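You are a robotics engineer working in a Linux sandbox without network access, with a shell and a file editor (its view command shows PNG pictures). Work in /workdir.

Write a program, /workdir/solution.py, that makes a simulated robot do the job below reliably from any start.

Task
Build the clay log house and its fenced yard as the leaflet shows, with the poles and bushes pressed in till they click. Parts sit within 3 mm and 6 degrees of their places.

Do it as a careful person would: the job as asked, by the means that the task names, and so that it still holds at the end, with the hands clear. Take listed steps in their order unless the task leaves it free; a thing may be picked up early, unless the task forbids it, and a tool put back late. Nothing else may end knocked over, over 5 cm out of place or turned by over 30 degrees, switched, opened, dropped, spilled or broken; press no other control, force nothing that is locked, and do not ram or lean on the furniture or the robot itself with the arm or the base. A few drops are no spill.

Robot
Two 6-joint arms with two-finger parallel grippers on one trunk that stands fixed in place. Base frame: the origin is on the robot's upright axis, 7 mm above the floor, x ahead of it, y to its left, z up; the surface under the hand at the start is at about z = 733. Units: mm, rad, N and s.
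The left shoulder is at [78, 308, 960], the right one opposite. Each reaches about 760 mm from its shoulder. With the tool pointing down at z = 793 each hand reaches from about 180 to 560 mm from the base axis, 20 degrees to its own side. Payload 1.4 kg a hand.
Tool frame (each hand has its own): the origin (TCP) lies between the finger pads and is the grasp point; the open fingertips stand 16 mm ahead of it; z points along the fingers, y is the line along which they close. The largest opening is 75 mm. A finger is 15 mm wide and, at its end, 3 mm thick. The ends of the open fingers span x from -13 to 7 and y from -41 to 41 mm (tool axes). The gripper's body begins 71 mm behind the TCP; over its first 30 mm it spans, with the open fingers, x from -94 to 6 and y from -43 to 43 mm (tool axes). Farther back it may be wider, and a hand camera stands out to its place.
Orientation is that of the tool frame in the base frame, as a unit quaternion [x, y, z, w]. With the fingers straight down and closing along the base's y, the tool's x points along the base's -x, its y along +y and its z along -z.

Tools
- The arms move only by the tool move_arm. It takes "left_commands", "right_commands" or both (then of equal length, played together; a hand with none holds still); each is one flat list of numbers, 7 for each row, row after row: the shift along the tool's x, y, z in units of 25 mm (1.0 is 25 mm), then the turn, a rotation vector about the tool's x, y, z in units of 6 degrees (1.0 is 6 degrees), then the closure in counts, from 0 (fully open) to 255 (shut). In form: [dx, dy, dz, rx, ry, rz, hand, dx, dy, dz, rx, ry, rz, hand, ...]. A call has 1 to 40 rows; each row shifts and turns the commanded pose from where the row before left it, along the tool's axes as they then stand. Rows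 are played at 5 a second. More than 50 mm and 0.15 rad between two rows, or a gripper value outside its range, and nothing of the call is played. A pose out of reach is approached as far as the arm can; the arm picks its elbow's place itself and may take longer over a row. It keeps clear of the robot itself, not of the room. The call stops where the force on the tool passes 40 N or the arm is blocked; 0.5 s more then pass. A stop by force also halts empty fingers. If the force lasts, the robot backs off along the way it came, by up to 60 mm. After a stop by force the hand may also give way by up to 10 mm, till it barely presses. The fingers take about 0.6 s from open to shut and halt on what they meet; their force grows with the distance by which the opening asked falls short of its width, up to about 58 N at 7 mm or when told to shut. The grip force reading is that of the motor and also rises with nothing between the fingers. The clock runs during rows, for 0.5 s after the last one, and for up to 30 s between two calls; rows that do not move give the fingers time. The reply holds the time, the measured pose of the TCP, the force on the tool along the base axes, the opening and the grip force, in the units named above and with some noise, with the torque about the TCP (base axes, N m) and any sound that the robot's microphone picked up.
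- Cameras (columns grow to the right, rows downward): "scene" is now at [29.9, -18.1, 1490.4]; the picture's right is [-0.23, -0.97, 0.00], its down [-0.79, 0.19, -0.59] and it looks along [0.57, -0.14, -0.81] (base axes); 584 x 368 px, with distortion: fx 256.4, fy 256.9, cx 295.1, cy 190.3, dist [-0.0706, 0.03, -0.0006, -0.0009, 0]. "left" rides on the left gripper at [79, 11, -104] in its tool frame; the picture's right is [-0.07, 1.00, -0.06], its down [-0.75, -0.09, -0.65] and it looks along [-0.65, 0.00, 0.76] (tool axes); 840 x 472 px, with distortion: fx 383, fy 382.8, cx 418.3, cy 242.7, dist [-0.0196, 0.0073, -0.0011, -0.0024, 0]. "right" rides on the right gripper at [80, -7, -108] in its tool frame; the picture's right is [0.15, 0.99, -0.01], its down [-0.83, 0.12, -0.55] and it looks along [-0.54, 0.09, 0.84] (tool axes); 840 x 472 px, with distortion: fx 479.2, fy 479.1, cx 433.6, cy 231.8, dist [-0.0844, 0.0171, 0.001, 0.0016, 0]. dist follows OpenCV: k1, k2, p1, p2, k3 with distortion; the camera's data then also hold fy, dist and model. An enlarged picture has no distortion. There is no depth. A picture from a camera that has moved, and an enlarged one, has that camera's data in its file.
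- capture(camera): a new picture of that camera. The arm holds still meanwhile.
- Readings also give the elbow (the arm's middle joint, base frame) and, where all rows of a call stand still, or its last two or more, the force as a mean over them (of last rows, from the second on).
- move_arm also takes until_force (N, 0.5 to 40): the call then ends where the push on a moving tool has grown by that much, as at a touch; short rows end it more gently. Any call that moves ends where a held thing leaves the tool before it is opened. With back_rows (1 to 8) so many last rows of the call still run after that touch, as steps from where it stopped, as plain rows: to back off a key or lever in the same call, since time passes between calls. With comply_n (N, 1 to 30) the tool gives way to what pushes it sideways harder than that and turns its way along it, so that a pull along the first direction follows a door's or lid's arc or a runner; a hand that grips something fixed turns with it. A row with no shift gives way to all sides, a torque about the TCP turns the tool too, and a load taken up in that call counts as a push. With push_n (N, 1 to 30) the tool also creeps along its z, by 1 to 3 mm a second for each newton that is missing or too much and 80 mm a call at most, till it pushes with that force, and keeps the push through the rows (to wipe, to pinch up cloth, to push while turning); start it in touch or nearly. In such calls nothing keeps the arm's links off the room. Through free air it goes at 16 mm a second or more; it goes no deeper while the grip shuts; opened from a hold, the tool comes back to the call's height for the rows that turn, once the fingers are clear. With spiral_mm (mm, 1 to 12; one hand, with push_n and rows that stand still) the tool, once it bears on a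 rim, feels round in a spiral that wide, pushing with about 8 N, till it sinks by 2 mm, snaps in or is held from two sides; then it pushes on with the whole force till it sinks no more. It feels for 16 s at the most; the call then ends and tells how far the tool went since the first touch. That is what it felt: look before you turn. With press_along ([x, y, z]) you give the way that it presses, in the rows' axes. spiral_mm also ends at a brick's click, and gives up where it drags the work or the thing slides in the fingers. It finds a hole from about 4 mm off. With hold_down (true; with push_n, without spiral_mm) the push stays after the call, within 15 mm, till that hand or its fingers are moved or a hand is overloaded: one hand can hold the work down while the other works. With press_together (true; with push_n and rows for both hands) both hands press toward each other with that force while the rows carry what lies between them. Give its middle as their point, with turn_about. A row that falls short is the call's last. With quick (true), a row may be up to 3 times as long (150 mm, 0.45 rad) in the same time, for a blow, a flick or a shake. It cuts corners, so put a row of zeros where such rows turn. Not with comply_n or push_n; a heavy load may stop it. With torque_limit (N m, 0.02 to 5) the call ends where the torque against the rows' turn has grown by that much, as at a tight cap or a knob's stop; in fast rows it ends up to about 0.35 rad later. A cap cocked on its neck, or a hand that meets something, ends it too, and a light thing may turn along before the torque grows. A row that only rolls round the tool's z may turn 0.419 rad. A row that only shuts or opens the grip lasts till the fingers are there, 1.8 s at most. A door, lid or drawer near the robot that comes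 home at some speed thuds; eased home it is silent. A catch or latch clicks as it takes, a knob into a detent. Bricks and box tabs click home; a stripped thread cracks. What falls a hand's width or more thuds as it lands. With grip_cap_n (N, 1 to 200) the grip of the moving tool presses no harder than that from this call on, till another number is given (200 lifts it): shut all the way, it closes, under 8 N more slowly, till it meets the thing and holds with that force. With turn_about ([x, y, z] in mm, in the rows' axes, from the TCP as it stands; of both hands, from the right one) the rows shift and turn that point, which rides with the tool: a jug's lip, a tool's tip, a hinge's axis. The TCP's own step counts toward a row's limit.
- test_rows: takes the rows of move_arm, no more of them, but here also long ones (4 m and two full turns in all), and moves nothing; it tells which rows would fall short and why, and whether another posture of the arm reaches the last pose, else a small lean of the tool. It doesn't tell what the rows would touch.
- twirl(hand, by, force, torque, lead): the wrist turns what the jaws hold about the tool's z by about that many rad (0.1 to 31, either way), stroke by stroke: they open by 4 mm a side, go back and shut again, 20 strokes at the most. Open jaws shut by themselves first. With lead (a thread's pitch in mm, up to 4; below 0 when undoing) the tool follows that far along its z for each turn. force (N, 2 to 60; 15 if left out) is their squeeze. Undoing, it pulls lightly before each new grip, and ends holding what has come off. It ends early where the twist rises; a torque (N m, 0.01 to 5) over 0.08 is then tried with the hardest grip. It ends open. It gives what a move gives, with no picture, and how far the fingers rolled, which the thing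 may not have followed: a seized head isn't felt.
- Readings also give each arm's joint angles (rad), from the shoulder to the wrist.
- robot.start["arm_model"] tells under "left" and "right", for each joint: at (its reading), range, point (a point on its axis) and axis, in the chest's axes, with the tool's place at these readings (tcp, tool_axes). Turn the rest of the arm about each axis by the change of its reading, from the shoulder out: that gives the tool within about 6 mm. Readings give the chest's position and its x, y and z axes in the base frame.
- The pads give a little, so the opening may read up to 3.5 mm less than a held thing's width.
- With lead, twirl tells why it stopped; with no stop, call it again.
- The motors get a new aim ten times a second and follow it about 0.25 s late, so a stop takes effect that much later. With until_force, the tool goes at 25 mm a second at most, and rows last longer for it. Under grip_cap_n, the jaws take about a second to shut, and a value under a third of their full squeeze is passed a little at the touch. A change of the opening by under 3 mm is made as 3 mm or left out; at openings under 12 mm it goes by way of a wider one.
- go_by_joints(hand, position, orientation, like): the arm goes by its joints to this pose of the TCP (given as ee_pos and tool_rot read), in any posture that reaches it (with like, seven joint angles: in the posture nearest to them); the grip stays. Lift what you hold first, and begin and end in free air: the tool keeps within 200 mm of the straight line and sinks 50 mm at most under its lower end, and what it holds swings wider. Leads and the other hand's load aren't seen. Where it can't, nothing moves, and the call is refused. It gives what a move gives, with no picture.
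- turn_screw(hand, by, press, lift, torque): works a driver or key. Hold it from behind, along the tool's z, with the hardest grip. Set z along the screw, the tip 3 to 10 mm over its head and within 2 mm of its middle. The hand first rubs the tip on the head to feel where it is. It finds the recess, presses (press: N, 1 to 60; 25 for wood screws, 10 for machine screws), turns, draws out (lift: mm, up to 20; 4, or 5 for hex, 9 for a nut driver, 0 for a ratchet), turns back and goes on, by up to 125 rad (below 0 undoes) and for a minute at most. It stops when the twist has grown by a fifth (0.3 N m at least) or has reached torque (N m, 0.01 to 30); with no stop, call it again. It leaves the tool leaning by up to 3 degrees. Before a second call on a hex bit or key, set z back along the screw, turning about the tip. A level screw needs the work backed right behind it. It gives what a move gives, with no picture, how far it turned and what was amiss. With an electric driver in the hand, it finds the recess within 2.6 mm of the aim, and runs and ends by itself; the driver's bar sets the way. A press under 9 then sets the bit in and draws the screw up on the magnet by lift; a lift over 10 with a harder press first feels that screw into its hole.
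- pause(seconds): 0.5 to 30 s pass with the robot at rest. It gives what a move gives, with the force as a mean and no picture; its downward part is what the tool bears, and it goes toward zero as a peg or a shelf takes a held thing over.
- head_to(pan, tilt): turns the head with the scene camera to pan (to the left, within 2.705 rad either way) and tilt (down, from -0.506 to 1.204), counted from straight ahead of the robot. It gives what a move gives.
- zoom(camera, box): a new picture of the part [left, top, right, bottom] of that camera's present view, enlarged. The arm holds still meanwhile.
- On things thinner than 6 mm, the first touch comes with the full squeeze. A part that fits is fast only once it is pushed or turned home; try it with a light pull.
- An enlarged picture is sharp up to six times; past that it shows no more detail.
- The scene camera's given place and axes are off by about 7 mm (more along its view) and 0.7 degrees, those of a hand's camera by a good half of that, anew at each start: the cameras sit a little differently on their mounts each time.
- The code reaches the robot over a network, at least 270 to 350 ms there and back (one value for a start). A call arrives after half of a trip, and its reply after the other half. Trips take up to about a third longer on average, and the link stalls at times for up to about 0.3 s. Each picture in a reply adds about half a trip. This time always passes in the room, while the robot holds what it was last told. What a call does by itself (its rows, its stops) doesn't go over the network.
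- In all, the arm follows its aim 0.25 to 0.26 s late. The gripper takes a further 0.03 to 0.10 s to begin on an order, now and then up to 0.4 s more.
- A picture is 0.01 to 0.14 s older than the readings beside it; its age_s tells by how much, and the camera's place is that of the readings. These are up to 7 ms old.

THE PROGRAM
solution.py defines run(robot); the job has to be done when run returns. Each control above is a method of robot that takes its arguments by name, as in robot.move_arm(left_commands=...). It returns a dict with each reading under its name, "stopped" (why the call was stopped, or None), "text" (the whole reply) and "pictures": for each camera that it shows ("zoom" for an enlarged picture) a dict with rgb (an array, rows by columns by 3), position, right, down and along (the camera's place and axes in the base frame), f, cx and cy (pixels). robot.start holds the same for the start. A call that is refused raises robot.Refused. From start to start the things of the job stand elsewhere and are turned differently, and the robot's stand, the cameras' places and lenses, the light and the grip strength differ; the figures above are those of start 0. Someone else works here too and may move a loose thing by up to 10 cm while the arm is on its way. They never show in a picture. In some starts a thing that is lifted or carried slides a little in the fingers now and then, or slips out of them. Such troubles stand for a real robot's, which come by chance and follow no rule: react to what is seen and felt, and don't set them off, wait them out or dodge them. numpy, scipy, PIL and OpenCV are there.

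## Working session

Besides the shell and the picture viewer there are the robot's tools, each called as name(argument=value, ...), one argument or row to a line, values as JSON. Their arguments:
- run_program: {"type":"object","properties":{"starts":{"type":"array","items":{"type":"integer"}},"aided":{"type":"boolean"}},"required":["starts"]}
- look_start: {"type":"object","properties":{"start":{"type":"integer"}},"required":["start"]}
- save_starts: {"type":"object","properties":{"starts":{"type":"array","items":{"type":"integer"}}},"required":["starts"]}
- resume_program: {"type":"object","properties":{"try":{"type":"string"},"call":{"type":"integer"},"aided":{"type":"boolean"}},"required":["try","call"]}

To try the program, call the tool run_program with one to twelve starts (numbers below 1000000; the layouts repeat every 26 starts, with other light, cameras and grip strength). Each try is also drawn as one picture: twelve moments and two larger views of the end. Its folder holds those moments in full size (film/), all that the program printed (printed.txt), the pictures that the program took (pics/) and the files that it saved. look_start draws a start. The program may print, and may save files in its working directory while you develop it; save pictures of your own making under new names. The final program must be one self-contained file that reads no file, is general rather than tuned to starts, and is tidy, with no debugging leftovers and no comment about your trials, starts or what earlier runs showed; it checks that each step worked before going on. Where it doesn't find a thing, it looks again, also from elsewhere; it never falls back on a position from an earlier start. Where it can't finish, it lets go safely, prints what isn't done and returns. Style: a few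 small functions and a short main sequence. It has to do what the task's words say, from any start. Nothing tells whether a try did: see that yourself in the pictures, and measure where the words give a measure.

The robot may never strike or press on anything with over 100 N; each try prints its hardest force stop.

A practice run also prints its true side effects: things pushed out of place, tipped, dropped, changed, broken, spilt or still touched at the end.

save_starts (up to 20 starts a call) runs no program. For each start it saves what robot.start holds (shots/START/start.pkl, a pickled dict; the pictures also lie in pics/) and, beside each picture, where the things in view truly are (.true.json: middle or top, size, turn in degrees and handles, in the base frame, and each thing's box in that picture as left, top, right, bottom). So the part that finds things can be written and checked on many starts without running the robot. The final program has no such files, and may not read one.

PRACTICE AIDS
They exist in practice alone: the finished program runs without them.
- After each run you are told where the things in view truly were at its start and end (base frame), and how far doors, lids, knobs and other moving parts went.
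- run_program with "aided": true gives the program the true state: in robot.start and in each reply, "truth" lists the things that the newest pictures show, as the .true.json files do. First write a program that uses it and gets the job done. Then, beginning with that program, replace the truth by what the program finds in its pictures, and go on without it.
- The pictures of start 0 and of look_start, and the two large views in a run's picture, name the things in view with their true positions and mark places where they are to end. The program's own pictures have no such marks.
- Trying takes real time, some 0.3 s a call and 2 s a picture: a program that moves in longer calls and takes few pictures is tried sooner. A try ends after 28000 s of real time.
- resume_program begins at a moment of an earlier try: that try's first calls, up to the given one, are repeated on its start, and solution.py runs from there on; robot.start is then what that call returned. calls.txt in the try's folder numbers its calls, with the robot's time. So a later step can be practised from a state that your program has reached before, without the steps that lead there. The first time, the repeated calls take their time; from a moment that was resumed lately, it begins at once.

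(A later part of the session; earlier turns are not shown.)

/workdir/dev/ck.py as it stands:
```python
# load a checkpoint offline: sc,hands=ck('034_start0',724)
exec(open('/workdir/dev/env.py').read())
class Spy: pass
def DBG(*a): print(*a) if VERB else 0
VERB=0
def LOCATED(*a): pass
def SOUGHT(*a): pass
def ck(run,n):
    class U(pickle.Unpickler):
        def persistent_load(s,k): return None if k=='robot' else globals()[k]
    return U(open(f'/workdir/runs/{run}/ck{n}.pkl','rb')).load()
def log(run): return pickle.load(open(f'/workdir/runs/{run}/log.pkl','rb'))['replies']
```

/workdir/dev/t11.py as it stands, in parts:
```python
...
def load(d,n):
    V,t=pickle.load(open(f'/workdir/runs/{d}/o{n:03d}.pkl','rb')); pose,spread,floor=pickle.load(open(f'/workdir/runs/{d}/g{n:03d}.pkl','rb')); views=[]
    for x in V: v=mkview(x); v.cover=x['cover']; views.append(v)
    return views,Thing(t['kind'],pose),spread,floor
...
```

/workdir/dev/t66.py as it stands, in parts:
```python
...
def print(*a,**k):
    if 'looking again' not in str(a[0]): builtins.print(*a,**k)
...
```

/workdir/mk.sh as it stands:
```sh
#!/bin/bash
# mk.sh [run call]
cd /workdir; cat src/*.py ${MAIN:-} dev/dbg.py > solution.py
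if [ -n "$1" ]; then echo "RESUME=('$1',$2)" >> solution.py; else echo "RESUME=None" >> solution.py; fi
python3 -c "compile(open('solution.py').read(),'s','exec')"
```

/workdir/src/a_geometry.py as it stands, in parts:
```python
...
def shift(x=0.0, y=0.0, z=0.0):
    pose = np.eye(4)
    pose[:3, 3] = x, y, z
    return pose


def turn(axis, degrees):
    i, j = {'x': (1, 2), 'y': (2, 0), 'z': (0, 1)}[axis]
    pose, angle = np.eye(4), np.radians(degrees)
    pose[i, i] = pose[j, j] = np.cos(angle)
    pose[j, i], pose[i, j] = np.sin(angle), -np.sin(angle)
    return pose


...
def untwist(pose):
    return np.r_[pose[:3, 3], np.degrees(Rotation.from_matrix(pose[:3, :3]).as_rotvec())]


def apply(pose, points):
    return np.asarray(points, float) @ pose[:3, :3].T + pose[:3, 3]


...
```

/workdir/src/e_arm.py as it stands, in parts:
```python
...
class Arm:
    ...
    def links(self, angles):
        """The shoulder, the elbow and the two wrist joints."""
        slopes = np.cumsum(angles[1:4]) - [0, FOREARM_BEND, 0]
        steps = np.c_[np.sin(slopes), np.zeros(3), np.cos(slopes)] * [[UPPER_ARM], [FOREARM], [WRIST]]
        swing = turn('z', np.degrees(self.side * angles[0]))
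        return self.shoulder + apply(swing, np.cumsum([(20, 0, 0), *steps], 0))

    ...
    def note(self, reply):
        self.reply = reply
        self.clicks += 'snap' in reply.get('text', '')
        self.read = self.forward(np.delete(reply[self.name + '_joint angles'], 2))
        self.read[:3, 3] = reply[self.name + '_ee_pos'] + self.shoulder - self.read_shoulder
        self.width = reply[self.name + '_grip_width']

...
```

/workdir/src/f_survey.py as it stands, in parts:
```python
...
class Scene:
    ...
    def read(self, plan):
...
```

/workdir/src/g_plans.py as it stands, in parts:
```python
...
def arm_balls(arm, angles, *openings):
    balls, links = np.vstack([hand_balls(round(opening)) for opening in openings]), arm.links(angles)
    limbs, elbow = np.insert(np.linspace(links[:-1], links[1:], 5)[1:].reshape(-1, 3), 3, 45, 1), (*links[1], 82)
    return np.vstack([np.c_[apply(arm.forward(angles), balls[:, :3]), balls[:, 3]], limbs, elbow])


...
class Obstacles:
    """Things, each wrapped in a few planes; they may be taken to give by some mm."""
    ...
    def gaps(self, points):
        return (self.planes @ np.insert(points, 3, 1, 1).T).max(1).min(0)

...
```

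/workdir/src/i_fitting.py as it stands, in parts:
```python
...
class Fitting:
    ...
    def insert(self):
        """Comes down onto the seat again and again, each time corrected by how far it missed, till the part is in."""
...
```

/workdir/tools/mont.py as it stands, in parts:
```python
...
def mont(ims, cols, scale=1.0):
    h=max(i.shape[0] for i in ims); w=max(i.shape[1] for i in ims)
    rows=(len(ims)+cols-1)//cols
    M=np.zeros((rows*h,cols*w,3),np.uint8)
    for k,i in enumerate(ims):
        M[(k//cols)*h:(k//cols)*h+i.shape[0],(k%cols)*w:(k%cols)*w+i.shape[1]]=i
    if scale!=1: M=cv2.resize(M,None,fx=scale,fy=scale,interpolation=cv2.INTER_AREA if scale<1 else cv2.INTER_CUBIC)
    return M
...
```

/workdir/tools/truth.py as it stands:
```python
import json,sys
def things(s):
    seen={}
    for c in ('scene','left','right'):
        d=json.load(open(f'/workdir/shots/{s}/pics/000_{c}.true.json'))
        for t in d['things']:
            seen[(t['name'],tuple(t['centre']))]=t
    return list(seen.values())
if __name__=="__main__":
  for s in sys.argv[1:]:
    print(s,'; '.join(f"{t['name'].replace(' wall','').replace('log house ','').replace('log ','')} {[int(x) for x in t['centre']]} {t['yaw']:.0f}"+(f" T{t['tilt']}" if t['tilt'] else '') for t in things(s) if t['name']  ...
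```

View /workdir/v/a.png

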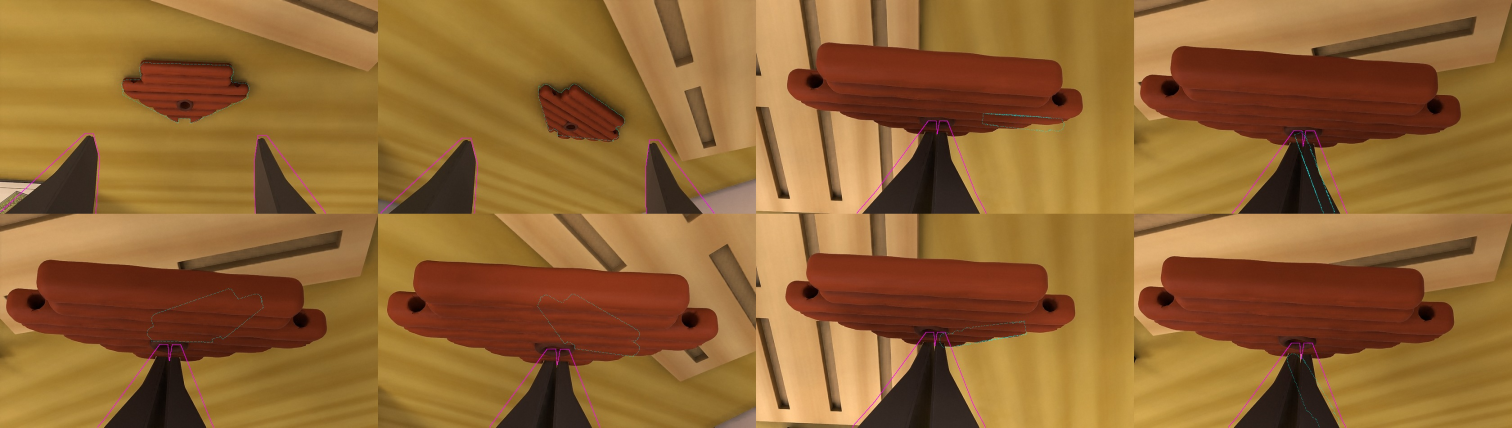

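```bash
cd /workdir && grep -n "room wall" src/*.py; grep -n -A32 "^def room_wall\|^def side_wall" src/f_survey.py; cat > /tmp/t.py <<'EOF'
exec(open('/workdir/dev/ck.py').read())
sc,hands=ck('061_start169',776); L=log('061_start169'); h=hands[0]
print([(f.kind,untwist(f.pose).round(1)) for f in sc.fixtures])
for i in (102,104,106,108,110,112):
    n,kw,r=L[i]; h.note(r); B=arm_balls(h,h.angles,h.width)
    print(n,kw.get('position'),np.round(kw.get('like'),2),h.angles); print(h.links(h.angles).round().tolist())
    for f in sc.fixtures:
        g=Obstacles([f]).gaps(B[:,:3])-B[:,3]; print('  ',f.kind,g.min().round(),B[g.argmin()].round())
EOF
python3 /tmp/t.py
```

```text
src/b_parts.py:92:    'room wall': {'paint': [block((-700, 700), (0, 500), (-500, 900))]},
src/f_survey.py:107:    return Thing('room wall', shift(500, best[1], height) @ turn('z', heading((1, best[2]))))
[('table', array([  0. ,   0. , 729.7,   0. ,   0. ,   0. ])), ('trunk', array([0., 0., 0., 0., 0., 0.])), ('neck', array([0., 0., 0., 0., 0., 0.])), ('room wall', array([500. , 466. , 729.7,   0. ,   0. , -13.5]))]
go_by_joints [327.8600753055914, 299.40328164434356, 1189.963547117752] [ 0.01 -0.32  0.    1.37  1.26  1.59  0.01] [-0.01 -0.31  1.39  1.24  1.56 -0.  ]
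[[79.0, 301.0, 959.0], [-1.0, 301.0, 1211.0], [187.0, 302.0, 1379.0], [241.0, 302.0, 1329.0]]
   table 247.0 [  59.  301. 1022.   45.]
   trunk 80.0 [  59.  301. 1022.   45.]
   neck 149.0 [  -1.  301. 1211.   82.]
   room wall 139.0 [ 302.  334. 1296.   36.]
go_by_joints [327.8600753055914, 299.40328164434356, 1189.963547117752] [ 0.01 -0.32  0.    1.37  1.26  1.59  0.01] [-0.   -0.31  1.38  1.24  1.57 -0.  ]
[[79.0, 301.0, 959.0], [-1.0, 301.0, 1211.0], [186.0, 301.0, 1380.0], [240.0, 302.0, 1330.0]]
   table 247.0 [  59.  301. 1022.   45.]
   trunk 80.0 [  59.  301. 1022.   45.]
   neck 149.0 [  -1.  301. 1211.   82.]
   room wall 139.0 [ 301.  333. 1298.   36.]
go_by_joints [327.8600753055914, 299.40328164434356, 1189.963547117752] [ 0.01 -0.32  0.    1.37  1.26  1.59  0.01] [-0.   -0.31  1.38  1.25  1.57 -0.  ]
[[79.0, 301.0, 959.0], [-2.0, 301.0, 1211.0], [184.0, 302.0, 1382.0], [238.0, 302.0, 1331.0]]
   table 247.0 [  59.  301. 1022.   45.]
   trunk 80.0 [  59.  301. 1022.   45.]
   neck 149.0 [  -2.  301. 1211.   82.]
   room wall 140.0 [ 299.  334. 1300.   36.]
go_by_joints [327.8600753055914, 299.40328164434356, 1189.963547117752] [ 0.01 -0.32  0.    1.37  1.26  1.59  0.01] [-0.01 -0.3   1.38  1.25  1.56 -0.  ]
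[[79.0, 301.0, 959.0], [0.0, 301.0, 1211.0], [187.0, 302.0, 1380.0], [241.0, 302.0, 1329.0]]
   table 248.0 [  59.  301. 1022.   45.]
   trunk 80.0 [  59.  301. 1022.   45.]
   neck 149.0 [   0.  301. 1211.   82.]
   room wall 139.0 [ 302.  334. 1297.   36.]
go_by_joints [327.8600753055914, 299.40328164434356, 1189.963547117752] [ 0.01 -0.32  0.    1.37  1.26  1.59  0.01] [-0.   -0.31  1.38  1.25  1.57 -0.  ]
[[79.0, 301.0, 959.0], [-1.0, 301.0, 1211.0], [185.0, 301.0, 1381.0], [239.0, 301.0, 1331.0]]
   table 247.0 [  59.  301. 1022.   45.]
   trunk 80.0 [  59.  301. 1022.   45.]
   neck 149.0 [  -1.  301. 1211.   82.]
   room wall 140.0 [ 300.  333. 1299.   36.]
go_by_joints [327.8600753055914, 299.40328164434356, 1189.963547117752] [ 0.01 -0.32  0.    1.37  1.26  1.59  0.01] [-0.   -0.31  1.38  1.25  1.57 -0.  ]
[[79.0, 301.0, 959.0], [-0.0, 301.0, 1211.0], [186.0, 301.0, 1381.0], [241.0, 301.0, 1330.0]]
   table 247.0 [  59.  301. 1022.   45.]
   trunk 80.0 [  59.  301. 1022.   45.]
   neck 149.0 [  -0.  301. 1211.   82.]
   room wall 140.0 [ 301.  333. 1298.   36.]
```

```bash
cd /workdir && sed -n 1,307p src/f_survey.py | sed -n 120,307p
```

```text
    return np.max([cv2.morphologyEx(area, cv2.MORPH_GRADIENT, np.ones((6, 6))) for area in areas], 0)


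def rack_near(view, rack):
    """A rack's pose, not far from where it is thought to be, or None."""
    score, pose = search(view, rack.kind, [rack.pose @ turn('z', yaw / 2) for yaw in range(-50, 51)], 50)[0]
    DBG(' rack', score, difference(pose, rack.pose))
    return pose if score > 0.3 else None


def seated(plan, kind, seat, foot):
    """How well a part of this kind fills a seat in a rack, and that part. A wall may slide along its slot and lean."""
    def astray(pose):
        return abs((inv(seat) @ pose)[1, 3]) / 50

    play, spread = (16, (4, 1, 0.5, 4, 0.5, 1)) if kind in WALLS else (2, (1, 1, 0.5, 1, 1, 1))
    sights = sweep(plan, kind, [seat @ turn('x', spread[3] * lean) for lean in range(-4, 5)], play, 1.5, foot)
    score, part = rated([plan], kind, max(sights, key=lambda sight: sight[0] - astray(sight[1]))[1], spread, foot)
    return score * (1 - astray(part.pose) - abs(part.pose[2, 1]) / 2), part


def distinct(options, count):
    """The poses of the best few options that are unlike one another."""
    kept = []
    for _, pose in best_first(options):
        if len(kept) < count and all(norm(difference(pose, other)) > 22 for other in kept):
            kept.append(pose)
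    return kept


def either_way(kind, poses):
    """The poses, and those of a like outline: a roof half turned round, a lying fence or pole end for end."""
    if kind == 'roof half':
        return poses + [pose @ turn('z', 180) for pose in poses]
    pegged, reversal = kind in ('short fence', 'long fence', 'pole'), shift(z=marks(kind)[:, 2].max()) @ DOWN
    return poses + [pose @ reversal for pose in poses if pegged and pose[2, 2] < 0.7]


def find_loose(plan, kind, rests, height):
    """The likeliest place where a part of this kind lies about in one of these poses, with its score."""
    found = []
    for spot in product(range(90, 740, 160), range(-560, 700, 160), [height + 6]):
        if plan.project(spot)[1] < len(plan.rgb):
            found += search(plan, kind, [shift(*spot) @ rest for rest in rests], 85, 2)[:2]
    guesses = either_way(kind, distinct(found, 10))
    return best_first(rated([plan], kind, pose, (5, 5, 6, 4, 4, 5)) for pose in guesses)[0]


def doubles(part, things):
    """Whether a find is but one of these things, found once more."""
    return any(thing.kind == part.kind and norm(thing.middle - part.middle) < 17 for thing in things)


class Scene:
    """What is known of the table: the lawn with what is built on it, the racks and the parts that still wait."""

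    def __init__(self, head, hands, lawn):
        self.head, self.hands, self.lawn = head, hands, lawn
        self.height = lawn.pose[2, 3] - LAWN_THICKNESS
        self.built, self.racks, self.parts, self.homes = [], [], [], {}
        self.plan, self.paper, self.table = None, None, 0  # the picture from above, and what it shows of each
        self.latest, self.phantoms = None, []  # the part last dealt with; finds that a closer look has disproved
        self.setbacks, self.margin = 0, 15  # in the present step; by how many mm things should lie within reach
        self.fixtures = [Thing('table', shift(z=self.height)), Thing('trunk', np.eye(4)), Thing('neck', np.eye(4))]

    @property
    def house(self):
        dowels = [('dowel', shift(*foot)) for foot in DOWELS]
        return [self.lawn] + [Thing(kind, self.lawn.pose @ place) for kind, place in dowels + self.built]

    @property
    def things(self):
        return self.fixtures + self.house + self.racks + self.parts

    @property
    def missing(self):
        known = [kind for kind, _ in self.built] + [part.kind for part in self.parts]
        known += [hand.load.kind for hand in self.hands if hand.load]
        return list((Counter(KIT) - Counter(known)).elements())

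    def support(self, points, inset=0):
        """The height of the table or the board under each point; a board counts from so many mm within its edge."""
        rises = [thickness * (abs(apply(inv(board.pose), points))[..., :2] + inset < HALVES[board.kind]).all(-1)
                 for board, thickness in zip([self.lawn, *self.racks], (LAWN_THICKNESS, RACK_TOP, RACK_TOP))]
        return self.height + np.max(rises, 0)

    def on_table(self, part):
        """Whether a part rests on the table, if only with one end."""
        feet = part.points[marks(part.kind)[:, 2] < 5]
        borne = feet[self.support(feet) > self.height, :2].astype(np.float32)
        if len(borne) in (0, len(feet)):
            return len(borne) == 0
        return cv2.pointPolygonTest(cv2.convexHull(borne), part.middle[:2], True) < -2 - 6 * (part.kind == 'bush')

    def paper_in(self, ground):
        """How many square mm of paper or cloth lie on a piece of ground."""
        return cv2.countNonZero(self.plan.mask([np.insert(ground[:, 0], 2, self.height, 1)]) & self.paper)

    def riders(self, board):
        return [part for part in self.parts
                if (abs(apply(inv(board.pose), part.middle))[:2] < HALVES[board.kind]).all()]

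    def way_home(self, board):
        """The shift and the turn that take a board back to where it lay at first."""
        change = difference(self.homes[board.kind], board.pose)
        return change[:2], (change[5] + 90) % 180 - 90

    def move(self, board, pose):
        """Notes that a board has gone to another place, with what is on it."""
        change = shift(z=(board.pose - pose)[2, 3]) @ upright(pose) @ inv(board.pose)
        for thing in [*self.riders(board), board]:
            thing.pose = change @ thing.pose

    def track(self, board):
        """Looks where a board is now."""
        for times in (4.5, 3):
            view = self.head.look(board.pose[:3, 3], times)
            view.hide(all_pieces(self.house + self.fixtures[1:2]))
            seen = board.seen_in(view) if board is self.lawn else rack_near(view, board)
            if seen is not None:
                return self.move(board, seen)
        raise Lost(f'the {board.kind} is not in sight')

    def survey(self, kept=()):
        """Finds the boards anew, and the parts except these."""
        self.track(self.lawn)
        self.racks, self.parts = [], list(kept)
        self.read(self.head.plan(self.height))
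        SURVEYED(self)

    def read(self, plan):
        self.fixtures[3:] = self.fixtures[3:] or [find_room_wall(plan, self.height)]
        for kind in SEATS:
            plan.hide(all_pieces(self.house + self.racks))
            self.racks.append(find_rack(plan, kind, self.height))
        plan.hide(all_pieces(self.house + self.racks))
        self.plan, self.paper = plan, paper_and_cloth(plan)
        self.table = self.table | table_top(plan)
        plan.grass = np.median(plan.colours[plan.mask(self.lawn.pieces) > plan.mask(all_pieces(self.house[1:]))], 0)
        self.gather(plan, ['roof half'], self.paper, False)
        self.gather_seated(plan, 0.25, self.phantoms)
        self.gather(plan, STANDING, self.paper, False)
        self.gather(plan, FALLEN, self.paper, True)
        self.gather_seated(plan, 0.08, [])

    def balanced(self, view):
        """The picture with the lawn's colour, which is carried over from the plan by what both show."""
        points = np.array(list(product(range(200, 750, 6), range(-700, 700, 6), [self.height])))
        own, model = [sample(some.colours, some.project(points)) for some in (view, self.plan)]
        shown = sample(view.rgb, view.project(points)).any(1)
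        view.grass = self.plan.grass + (np.median((own - model)[shown], 0) if shown.any() else 0)
        return view

    def gather_seated(self, plan, least, barred):
        """Looks for the missing parts in the racks' seats; a find needs this score and may not be a barred one."""
        plan.hide(all_pieces(self.house + self.parts + self.fixtures[1:2]))
        known, options = list(self.parts), [seated(plan, kind, rack.pose @ seat, RACK_TOP + 1 - seat[2, 3])
                                            for rack in self.racks for kinds, seat in SEATS[rack.kind]
                                            for kind in kinds if kind in self.missing]
        for score, part in best_first(options):
            free = all(norm((part.middle - other.middle)[:2]) > (17 if other in known else 35) for other in self.parts)
            if score > least and free and part.kind in self.missing and not doubles(part, barred):
                self.parts.append(part)
                DBG(' seated', part.kind, score, np.degrees(np.arccos(min(1, part.pose[2, 2]))))

    def gather(self, plan, kinds, ignored, fallen):
        """Looks for the missing parts of these kinds anywhere in a plan, standing or fallen over."""
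        for kind in kinds:
            rests = attitudes(kind, FALLEN[kind], 6) if fallen else [turn('z', yaw) for yaw in STANDING[kind]]
            while kind in self.missing:
                plan.hide(all_pieces(self.house[fallen:] + self.parts + self.phantoms + self.fixtures[1:2]))
                plan.cover |= ignored | rims(plan, self.racks)
                score, part = find_loose(plan, kind, rests, self.height)
                DBG(' loose', kind, fallen, score, part.middle)
                if score < (0.5 if kind in WALLS and not fallen else 0.17):
                    break
                if kind == 'bush':
                    part.pose = shift(*(part.pose @ BALL_MIDDLE)[:3, 3] - (0, 0, 12)) @ ball_lying()
                self.bed(plan, part)
                (self.phantoms if doubles(part, self.house + self.parts) else self.parts).append(part)

    def bed(self, plan, part):
        """Moves a part along the line of sight onto the table, and then onto any board that is in its way there."""
        for inset in (np.inf, 4):
            points = np.vstack(part.pieces)
            rise = (self.support(points, inset) - points[:, 2]).max()
            part.pose[:3, 3] = plan.ground(part.pose[:3, 3], part.pose[2, 3] + rise)
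```

```bash
cd /workdir && sed -i 's/(102,104,106,108,110,112)/(101,103,107)/' /tmp/t.py && python3 /tmp/t.py;  sed -n 88,108p src/f_survey.py; ls runs/061_start169/pics | head -40 | tr '\n' ' '
```

```text
[('table', array([  0. ,   0. , 729.7,   0. ,   0. ,   0. ])), ('trunk', array([0., 0., 0., 0., 0., 0.])), ('neck', array([0., 0., 0., 0., 0., 0.])), ('room wall', array([500. , 466. , 729.7,   0. ,   0. , -13.5]))]
go_by_joints [267.2640002168058, 405.0234792690794, 901.5897794145073] [-0.56 -0.27  0.    2.37  0.77  1.23 -1.  ] [-0.5  -0.28  2.29  0.76  1.24 -0.93]
[[77.0, 311.0, 959.0], [12.0, 275.0, 1213.0], [229.0, 394.0, 1164.0], [253.0, 407.0, 1095.0]]
   table 181.0 [297. 406. 912.   2.]
   trunk 71.0 [177. 459. 990.  30.]
   neck 123.0 [  12.  275. 1213.   82.]
   room wall 44.0 [ 284.  436. 1032.   36.]
go_by_joints [267.2640002168058, 405.0234792690794, 901.5897794145073] [-0.56 -0.27  0.    2.37  0.77  1.23 -1.  ] [-0.5  -0.28  2.29  0.76  1.24 -0.94]
[[77.0, 311.0, 959.0], [12.0, 275.0, 1213.0], [229.0, 394.0, 1163.0], [253.0, 407.0, 1094.0]]
   table 181.0 [297. 406. 912.   2.]
   trunk 71.0 [177. 459. 990.  30.]
   neck 123.0 [  12.  275. 1213.   82.]
   room wall 44.0 [ 284.  436. 1031.   36.]
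go_by_joints [267.2640002168058, 405.0234792690794, 901.5897794145073] [-0.56 -0.27  0.    2.37  0.77  1.23 -1.  ] [-0.5  -0.28  2.27  0.8   1.26 -0.89]
[[77.0, 311.0, 959.0], [12.0, 275.0, 1213.0], [230.0, 394.0, 1169.0], [252.0, 407.0, 1100.0]]
   table 185.0 [291. 405. 917.   2.]
   trunk 73.0 [172. 453. 997.  30.]
   neck 123.0 [  12.  275. 1213.   82.]
   room wall 45.0 [ 280.  436. 1036.   36.]
def table_top(plan):
    """Marks the table, as far as it has the colour that it has round the boards."""
    wood, away = table_colour(plan)
    alike = (norm(blur(plan.colours, 3) - wood, axis=2) < 0.09) & (away < 280)
    alike = cv2.morphologyEx(alike.astype(np.uint8), cv2.MORPH_OPEN, np.ones((15, 15))) | (away < 30)
    labels = cv2.connectedComponents(alike)[1]
    corners = cv2.convexHull(np.argwhere(labels == np.median(labels[away == 0]))[:, ::-1].astype(np.int32))
    return cv2.fillConvexPoly(np.zeros_like(plan.cover), corners, 1)


def find_room_wall(plan, height):
    """The wall that rises at the table's left edge."""
    ahead, across = np.mgrid[-200:200:8, 370:800:2]
    best = (0.04, 800, 0)
    for slope in np.arange(-0.4, 0.4, 0.008):
        points = np.dstack([500 + ahead, np.minimum(across + slope * ahead, 795), np.full(ahead.shape, height)])
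        strips = sample(plan.colours, plan.project(points))
        steps = np.percentile(norm(strips[:, 3:] - strips[:, :-3], axis=2), 20, axis=0)
        best = max(best, (steps.max(), across[0, steps.argmax() + 1], slope))
    return Thing('room wall', shift(500, best[1], height) @ turn('z', heading((1, best[2]))))

731_zoom.json 731_zoom.png 735_zoom.json 735_zoom.png 737_zoom.json 737_zoom.png 739_zoom.json 739_zoom.png 740_zoom.json 740_zoom.png 741_zoom.json 741_zoom.png 742_zoom.json 742_zoom.png 743_zoom.json 743_zoom.png 744_zoom.json 744_zoom.png 745_zoom.json 745_zoom.png 746_zoom.json 746_zoom.png 747_zoom.json 747_zoom.png 748_zoom.json 748_zoom.png 749_zoom.json 749_zoom.png 750_zoom.json 750_zoom.png 751_zoom.json 751_zoom.png 752_zoom.json 752_zoom.png 769_zoom.json 769_zoom.png 771_zoom.json 771_zoom.png 786_zoom.json 786_zoom.png 
```

View /workdir/runs/061_start169/s772.jpg

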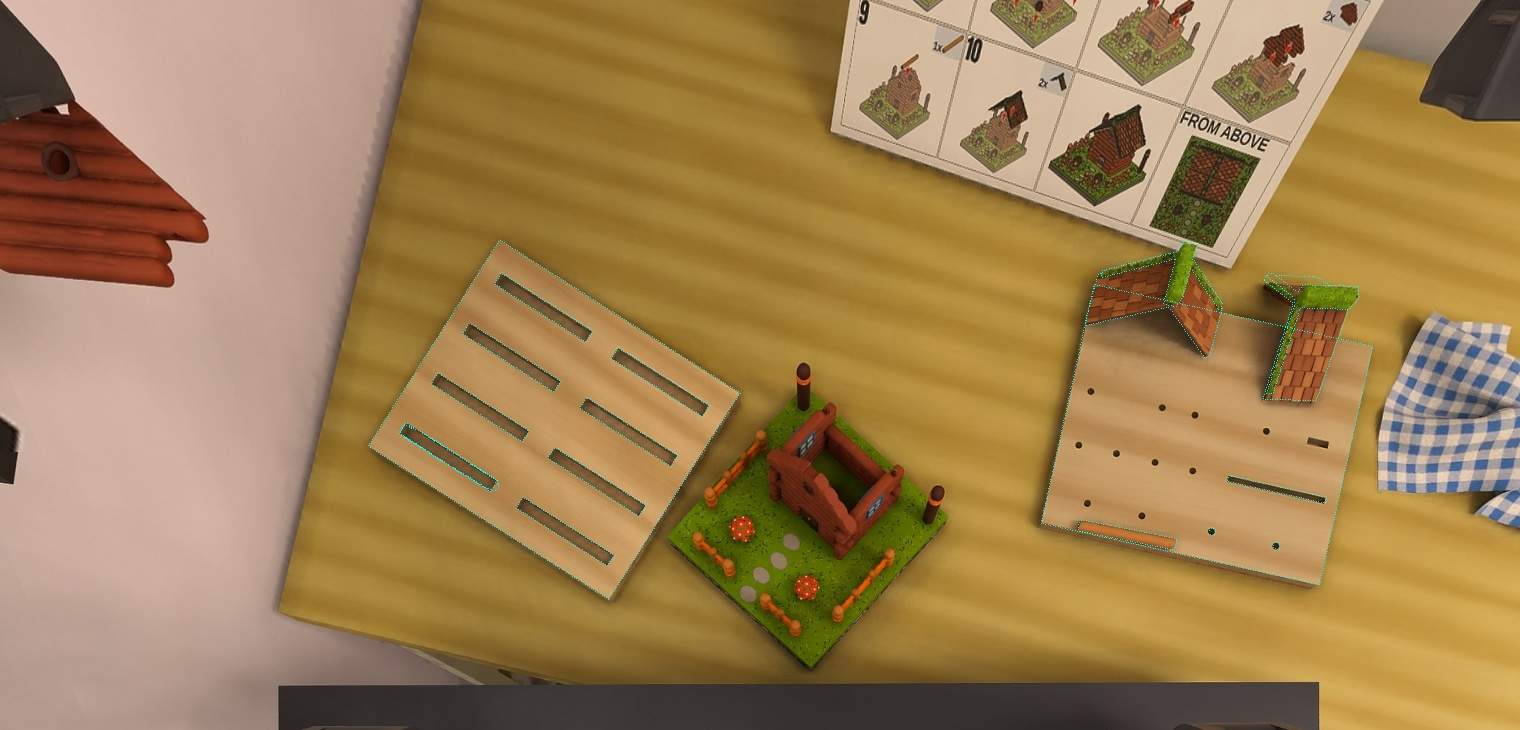

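```bash
cd /workdir && ls runs/061_start169/film | tr '\n' ' '; ls shots | tr '\n' ' '; cat > /tmp/t.py <<'EOF'
import cv2,glob,sys
sys.path.insert(0,'/workdir/tools'); from mont import mont
ims=[cv2.imread(sorted(glob.glob(d+'/film/*.png')+glob.glob(d+'/film/*.jpg'))[3]) for d in sorted(glob.glob('/workdir/runs/060_*'))]
print(ims[0].shape)
cv2.imwrite('/workdir/v/a.png',mont(ims,3,0.85))
EOF
python3 /tmp/t.py; grep -h -m1 "surveyed" runs/060_*/dbg.txt; sed -n 84,96p src/b_parts.py
```

```text
00_0s.png 01_35s.png 02_107s.png 03_151s.png 04_254s.png 05_351s.png 06_536s.png 07_735s.png 08_907s.png 09_1096s.png 10_1365s.png 11_1548s.png 0 1 10 11 12 13 14 15 16 17 18 19 2 20 21 22 23 24 25 26 27 28 29 3 30 31 32 33 34 35 36 37 4 5 52 53 6 60 62 7 78 79 8 86 88 9 (400, 640, 3)
[64 76s] surveyed; missing [] wall [474.   -9.5]
[64 75s] surveyed; missing [] wall [566.    1.4]
[114 162s] surveyed; missing [] wall [562.   -7.3]
[64 73s] surveyed; missing [] wall [700.    3.2]
[64 63s] surveyed; missing [] wall [516.    0.5]
[64 81s] surveyed; missing [] wall [608.   5.]
[64 70s] surveyed; missing [] wall [472.  -13.9]
[64 79s] surveyed; missing [] wall [574.  -10.9]
[64 74s] surveyed; missing [] wall [518.   0.]
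[64 77s] surveyed; missing [] wall [594.    3.7]
[64 62s] surveyed; missing [] wall [466.  -13.5]
[64 71s] surveyed; missing [] wall [528.    4.1]
    'wall rack': {'wood': [patch(0, 0, 140, 120)], 'dark': [patch(x, y, 53, 6.2) for x, y in SLOTS]},
    'yard rack': {'wood': [patch(0, 0, 140, 120)],
                  'dark': [patch(78.5, -37.5, 49, 3), patch(25.5, -91.5, 3, 3), patch(90.5, -91.5, 3, 3)]},
    'lawn': {'moss': [block((-95, 95), (-100, 100), (-LAWN_THICKNESS, 0))]},
    'dowel': {'wood': [rod((0, 0, 0), (0, 0, 60), 2, 2)]},
    'table': {'wood': [block((0, 1000), (-900, 900), (-300, 0))]},
    'trunk': {'dark': [block((-100, 165), (-415, 415), (700, 897))]},
    'neck': {'dark': [block((-100, 60), (-70, 70), (897, 1500))]},
    'room wall': {'paint': [block((-700, 700), (0, 500), (-500, 900))]},
}
SHAPES['upturned bush'] = dict(reversed(SHAPES['bush'].items()))
TONES = {  # least and most redness and brightness, beside the lawn's
    'clay': ((0.7, -0.35), (1.3, 0)), 'fence': ((0.55, -0.2), (1.1, 0.3)), 'dark': ((0.45, -0.6), (1, -0.15)),
```

View /workdir/v/a.png

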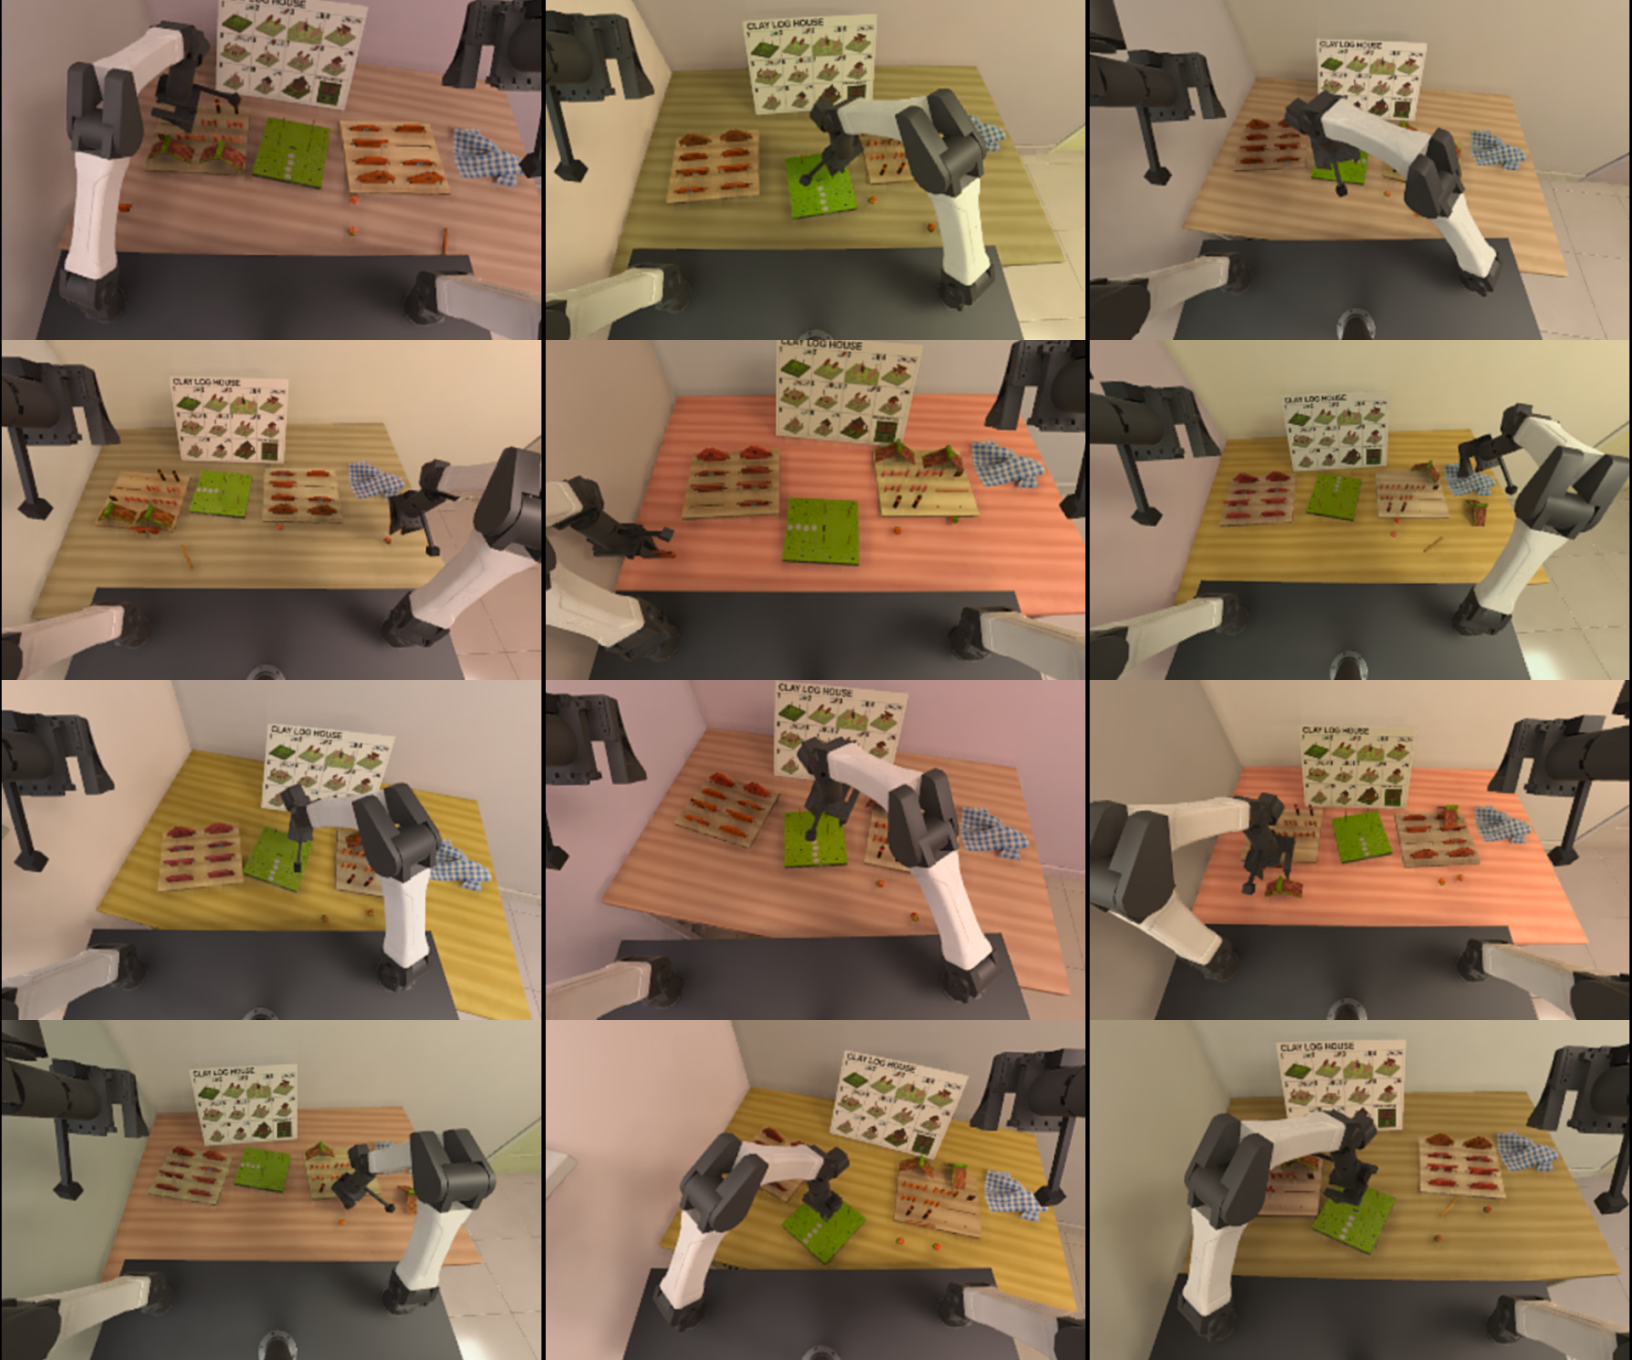

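```bash
cd /workdir && cat > solution.py <<'EOF'
def run(robot):
    robot.go_by_joints(hand='left', position=[400, 100, 900], orientation=[0, 1, 0, 0])
    robot.head_to(pan=1.2, tilt=0.55)
    robot.capture(camera='scene')
    robot.zoom(camera='scene', box=[200,125,390,245])
    raise SystemError('only a look')
EOF
```

```text
(no output)
```

run_program(
  starts=[169,163,156],
)

```text
start 169: the program crashed; ended at 5 s after 4 calls; force stops 0; side effects: none; picture: runs/062_start169/film.png
truly, at the start (base frame, mm): log house lawn middle [543.0, -115.0, 769.0], turned -130.0 degrees; lower side wall middle [651.0, 220.0, 753.0], turned 60.0 degrees; lower side wall middle [581.0, 103.0, 753.0], turned 59.0 degrees; doorway wall middle [531.0, 133.0, 753.0], turned -121.0 degrees; plain end wall middle [602.0, 250.0, 753.0], turned -121.0 degrees; window wall middle [552.0, 280.0, 749.0], turned -121.0 degrees; window wall middle [482.0, 163.0, 749.0], turned 59.0 degrees; log gable middle [701.0, 190.0, 767.0], turned 59.0 degrees; log gable middle [631.0, 73.0, 767.0], turned 59.0 degrees; plank door middle [423.0, -511.0, 752.0], turned 77.0 degrees; ridge beam middle [332.0, -319.0, 748.0], turned 78.0 degrees; roof half middle [546.0, -348.0, 775.0], turned 74.0 degrees; roof half middle [527.0, -485.0, 768.0], turned 176.0 degrees; long fence middle [467.0, -323.0, 756.0], turned 77.0 degrees; long fence middle [443.0, -425.0, 756.0], turned 77.0 degrees; short fence middle [419.0, -294.0, 756.0], turned 77.0 degrees
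truly, at the end (base frame, mm): log house lawn middle [543.0, -115.0, 769.0], turned -130.0 degrees; lower side wall middle [651.0, 220.0, 753.0], turned 60.0 degrees; lower side wall middle [581.0, 103.0, 753.0], turned 59.0 degrees; doorway wall middle [531.0, 133.0, 753.0], turned -121.0 degrees; plain end wall middle [602.0, 250.0, 753.0], turned -121.0 degrees; window wall middle [552.0, 280.0, 749.0], turned -121.0 degrees; window wall middle [482.0, 163.0, 749.0], turned 59.0 degrees; log gable middle [701.0, 190.0, 767.0], turned 59.0 degrees; log gable middle [631.0, 73.0, 767.0], turned 59.0 degrees; plank door middle [423.0, -511.0, 752.0], turned 77.0 degrees; ridge beam middle [332.0, -319.0, 748.0], turned 78.0 degrees; roof half middle [546.0, -348.0, 775.0], turned 74.0 degrees; roof half middle [527.0, -485.0, 768.0], turned 176.0 degrees; long fence middle [467.0, -323.0, 756.0], turned 77.0 degrees; long fence middle [443.0, -425.0, 756.0], turned 77.0 degrees; short fence middle [419.0, -294.0, 756.0], turned 77.0 degrees
Traceback (most recent call last):
  File "solution.py", line 6, in run
    raise SystemError('only a look')
SystemError: only a look

start 163: the program crashed; ended at 5 s after 4 calls; force stops 0; side effects: none; picture: runs/062_start163/film.png
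truly, at the start (base frame, mm): log house lawn middle [510.0, -95.0, 772.0], turned -99.0 degrees; lower side wall middle [458.0, 260.0, 756.0], turned 96.0 degrees; lower side wall middle [472.0, 125.0, 756.0], turned 96.0 degrees; doorway wall middle [516.0, 267.0, 756.0], turned 96.0 degrees; plain end wall middle [530.0, 131.0, 756.0], turned 96.0 degrees; window wall middle [573.0, 273.0, 751.0], turned 96.0 degrees; window wall middle [588.0, 137.0, 751.0], turned 96.0 degrees; log gable middle [631.0, 279.0, 770.0], turned 96.0 degrees; log gable middle [645.0, 143.0, 770.0], turned 96.0 degrees; plank door middle [412.0, -506.0, 755.0], turned 80.0 degrees; ridge beam middle [290.0, -439.0, 751.0], turned -80.0 degrees; roof half middle [497.0, -363.0, 778.0], turned 93.0 degrees; roof half middle [508.0, -530.0, 771.0], turned 152.0 degrees; long fence middle [445.0, -316.0, 758.0], turned 80.0 degrees; long fence middle [427.0, -419.0, 758.0], turned 80.0 degrees; short fence middle [394.0, -290.0, 758.0], turned 80.0 degrees
truly, at the end (base frame, mm): log house lawn middle [510.0, -95.0, 772.0], turned -99.0 degrees; lower side wall middle [458.0, 260.0, 756.0], turned 96.0 degrees; lower side wall middle [472.0, 125.0, 756.0], turned 96.0 degrees; doorway wall middle [516.0, 267.0, 756.0], turned 96.0 degrees; plain end wall middle [530.0, 131.0, 756.0], turned 96.0 degrees; window wall middle [573.0, 273.0, 751.0], turned 96.0 degrees; window wall middle [588.0, 137.0, 751.0], turned 96.0 degrees; log gable middle [631.0, 279.0, 770.0], turned 96.0 degrees; log gable middle [645.0, 143.0, 770.0], turned 96.0 degrees; plank door middle [412.0, -506.0, 755.0], turned 80.0 degrees; roof half middle [497.0, -363.0, 778.0], turned 93.0 degrees; roof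 half middle [508.0, -530.0, 771.0], turned 152.0 degrees; long fence middle [445.0, -316.0, 758.0], turned 80.0 degrees; long fence middle [427.0, -419.0, 758.0], turned 80.0 degrees; short fence middle [394.0, -290.0, 758.0], turned 80.0 degrees; short fence middle [381.0, -366.0, 758.0], turned 80.0 degrees
Traceback (most recent call last):
  File "solution.py", line 6, in run
    raise SystemError('only a look')
SystemError: only a look

start 156: the program crashed; ended at 5 s after 4 calls; force stops 0; side effects: none; picture: runs/062_start156/film.png
truly, at the start (base frame, mm): log house lawn middle [484.0, -78.0, 783.0], turned -102.0 degrees; lower side wall middle [561.0, -435.0, 767.0], turned -91.0 degrees; lower side wall middle [446.0, -298.0, 767.0], turned -91.0 degrees; doorway wall middle [464.0, 363.0, 762.0], turned 7.0 degrees; plain end wall middle [504.0, -299.0, 767.0], turned -91.0 degrees; window wall middle [445.0, -434.0, 763.0], turned -91.0 degrees; window wall middle [562.0, -299.0, 763.0], turned -91.0 degrees; log gable middle [387.0, -433.0, 781.0], turned -89.0 degrees; log gable middle [388.0, -297.0, 781.0], turned 89.0 degrees; plank door middle [520.0, 302.0, 766.0], turned -93.0 degrees; ridge beam middle [212.0, -451.0, 749.0], turned -20.0 degrees; roof half middle [451.0, 119.0, 789.0], turned -102.0 degrees; roof half middle [468.0, 266.0, 789.0], turned -97.0 degrees; long fence middle [511.0, 109.0, 769.0], turned -93.0 degrees; long fence middle [516.0, 214.0, 769.0], turned -93.0 degrees; short fence middle [565.0, 89.0, 769.0], turned -93.0 degrees
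truly, at the end (base frame, mm): log house lawn middle [484.0, -78.0, 783.0], turned -102.0 degrees; lower side wall middle [561.0, -435.0, 767.0], turned -91.0 degrees; lower side wall middle [446.0, -298.0, 767.0], turned -91.0 degrees; doorway wall middle [464.0, 363.0, 762.0], turned 7.0 degrees; plain end wall middle [504.0, -299.0, 767.0], turned -91.0 degrees; window wall middle [445.0, -434.0, 763.0], turned -91.0 degrees; window wall middle [562.0, -299.0, 763.0], turned -91.0 degrees; log gable middle [387.0, -433.0, 781.0], turned -89.0 degrees; log gable middle [388.0, -297.0, 781.0], turned 89.0 degrees; roof half middle [451.0, 119.0, 789.0], turned -102.0 degrees; roof half middle [468.0, 266.0, 789.0], turned -97.0 degrees; long fence middle [511.0, 109.0, 769.0], turned -93.0 degrees; long fence middle [516.0, 214.0, 769.0], turned -93.0 degrees; short fence middle [565.0, 89.0, 769.0], turned -93.0 degrees; short fence middle [568.0, 166.0, 769.0], turned -93.0 degrees; corner pole middle [619.0, 89.0, 783.0], turned -19.0 degrees
Traceback (most recent call last):
  File "solution.py", line 6, in run
    raise SystemError('only a look')
SystemError: only a look
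```

```bash
cd /workdir && ./mk.sh; ls runs/062_start169/pics; cat > /tmp/t.py <<'EOF'
import cv2,glob,sys,numpy as np
sys.path.insert(0,'/workdir/tools'); from mont import mont
ims=[]
for s in (169,163,156):
    for f in sorted(glob.glob(f'/workdir/runs/062_start{s}/pics/*.png'))[-2:]: ims.append(cv2.resize(cv2.imread(f),(584,368))); print(f)
cv2.imwrite('/workdir/v/a.png',mont(ims,2,1))
EOF
python3 /tmp/t.py
```

```text
000_left.json
000_left.png
000_right.json
000_right.png
000_scene.json
000_scene.png
003_scene.json
003_scene.png
004_zoom.json
004_zoom.png
/workdir/runs/062_start169/pics/003_scene.png
/workdir/runs/062_start169/pics/004_zoom.png
/workdir/runs/062_start163/pics/003_scene.png
/workdir/runs/062_start163/pics/004_zoom.png
/workdir/runs/062_start156/pics/003_scene.png
/workdir/runs/062_start156/pics/004_zoom.png
```

View /workdir/v/a.png

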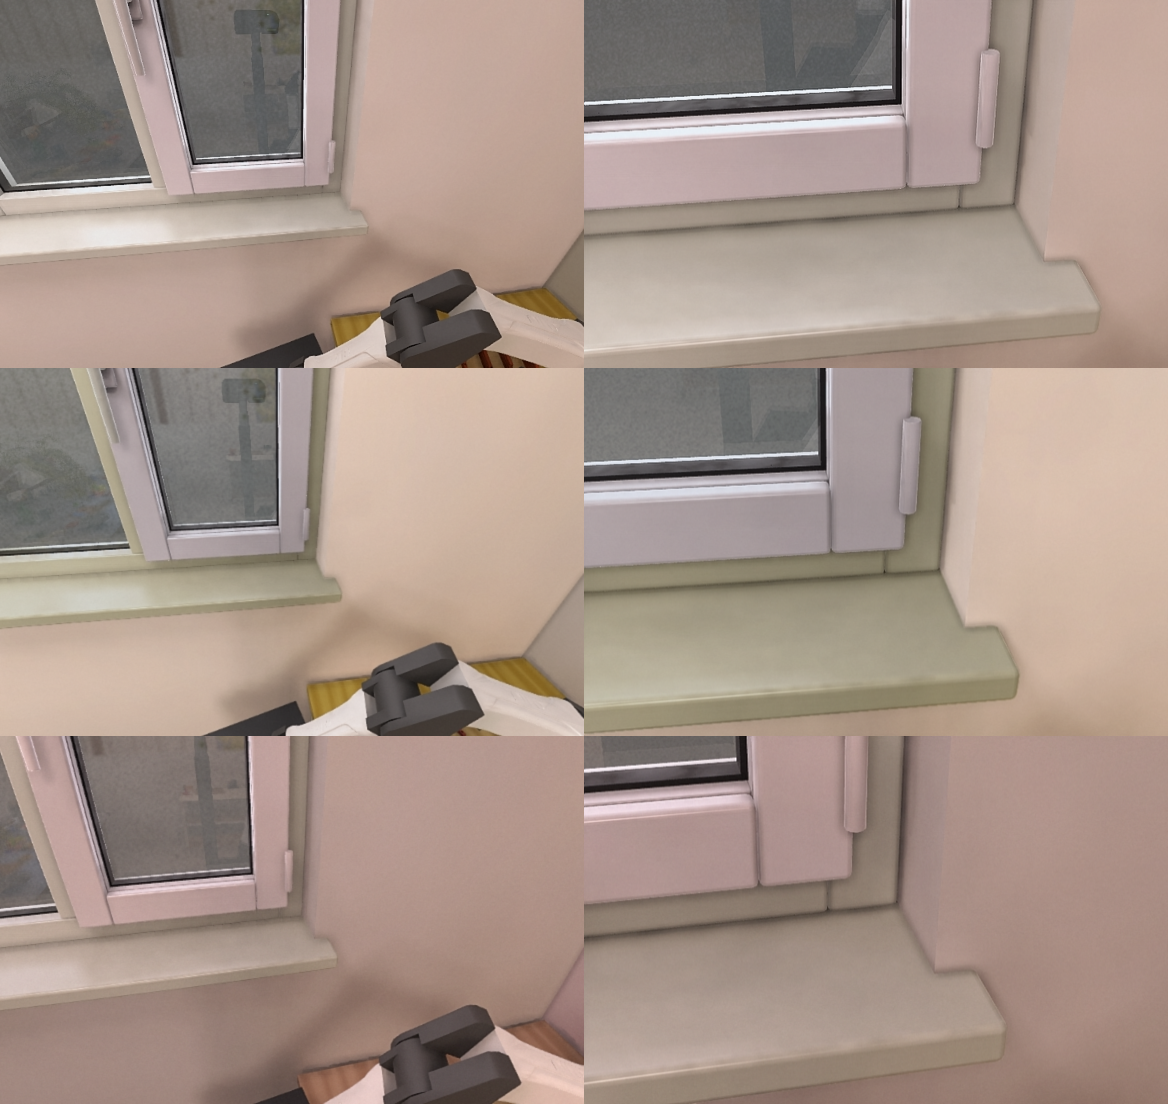

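```bash
cd /workdir && cat > /tmp/t.py <<'EOF'
exec(open('/workdir/dev/env.py').read())
import json
for s,(wy,wa),px in ((169,(466,-13.5),[(491,261),(514,308),(513,332)]),(163,(472,-13.9),[(415,259),(434,303),(433,328)]),(156,(474,-9.5),[(390,236),(420,291),(418,320)])):
    j=json.load(open(f'/workdir/runs/062_start{s}/pics/004_zoom.json')); im=cv2.imread(f'/workdir/runs/062_start{s}/pics/004_zoom.png'); k=np.array([im.shape[1]/584,im.shape[0]/368])
    W=inv(shift(500,wy,730)@turn('z',wa)); o=apply(W,np.array(j['position'])); f=j.get('f',j.get('fx'))
    R=[W[:3,:3]@(np.array(j['along'])+np.array(j['right'])*(u*k[0]-j['cx'])/f+np.array(j['down'])*(v*k[1]-j['cy'])/f) for u,v in px]
    a=o-R[0]*o[1]/R[0][1]; b=o+R[1]*(a[2]-o[2])/R[1][2]; c=o+R[2]*(b[1]-o[1])/R[2][1]; print(s,a,b,c,apply(inv(W),b))
EOF
python3 /tmp/t.py; grep -n "fixtures" src/*.py | grep -v "1:2\]"
```

```text
169 [-204.07    0.    424.7 ] [-206.15  -56.82  424.7 ] [-203.84  -56.82  402.08] [ 286.28  458.88 1154.7 ]
163 [-216.43    0.    413.35] [-218.46  -54.52  413.35] [-216.33  -54.52  388.79] [ 274.84  471.56 1143.35]
156 [-261.01    0.    447.23] [-261.55  -53.9   447.23] [-260.78  -53.9   426.15] [ 233.14  464.   1177.23]
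src/f_survey.py:183:        self.fixtures = [Thing('table', shift(z=self.height)), Thing('trunk', np.eye(4)), Thing('neck', np.eye(4))]
src/f_survey.py:192:        return self.fixtures + self.house + self.racks + self.parts
src/f_survey.py:251:        self.fixtures[3:] = self.fixtures[3:] or [find_room_wall(plan, self.height)]
src/g_plans.py:365:    obstacles = Obstacles(scene.fixtures + others)
src/j_boards.py:63:            holds = carried(holds, [shift(*stretch) @ handle.pose], Obstacles(scene.fixtures)) * int(norm(stretch) > 12)
src/j_boards.py:176:    beyond = scene.fixtures + scene.racks if board is scene.lawn else scene.things
```

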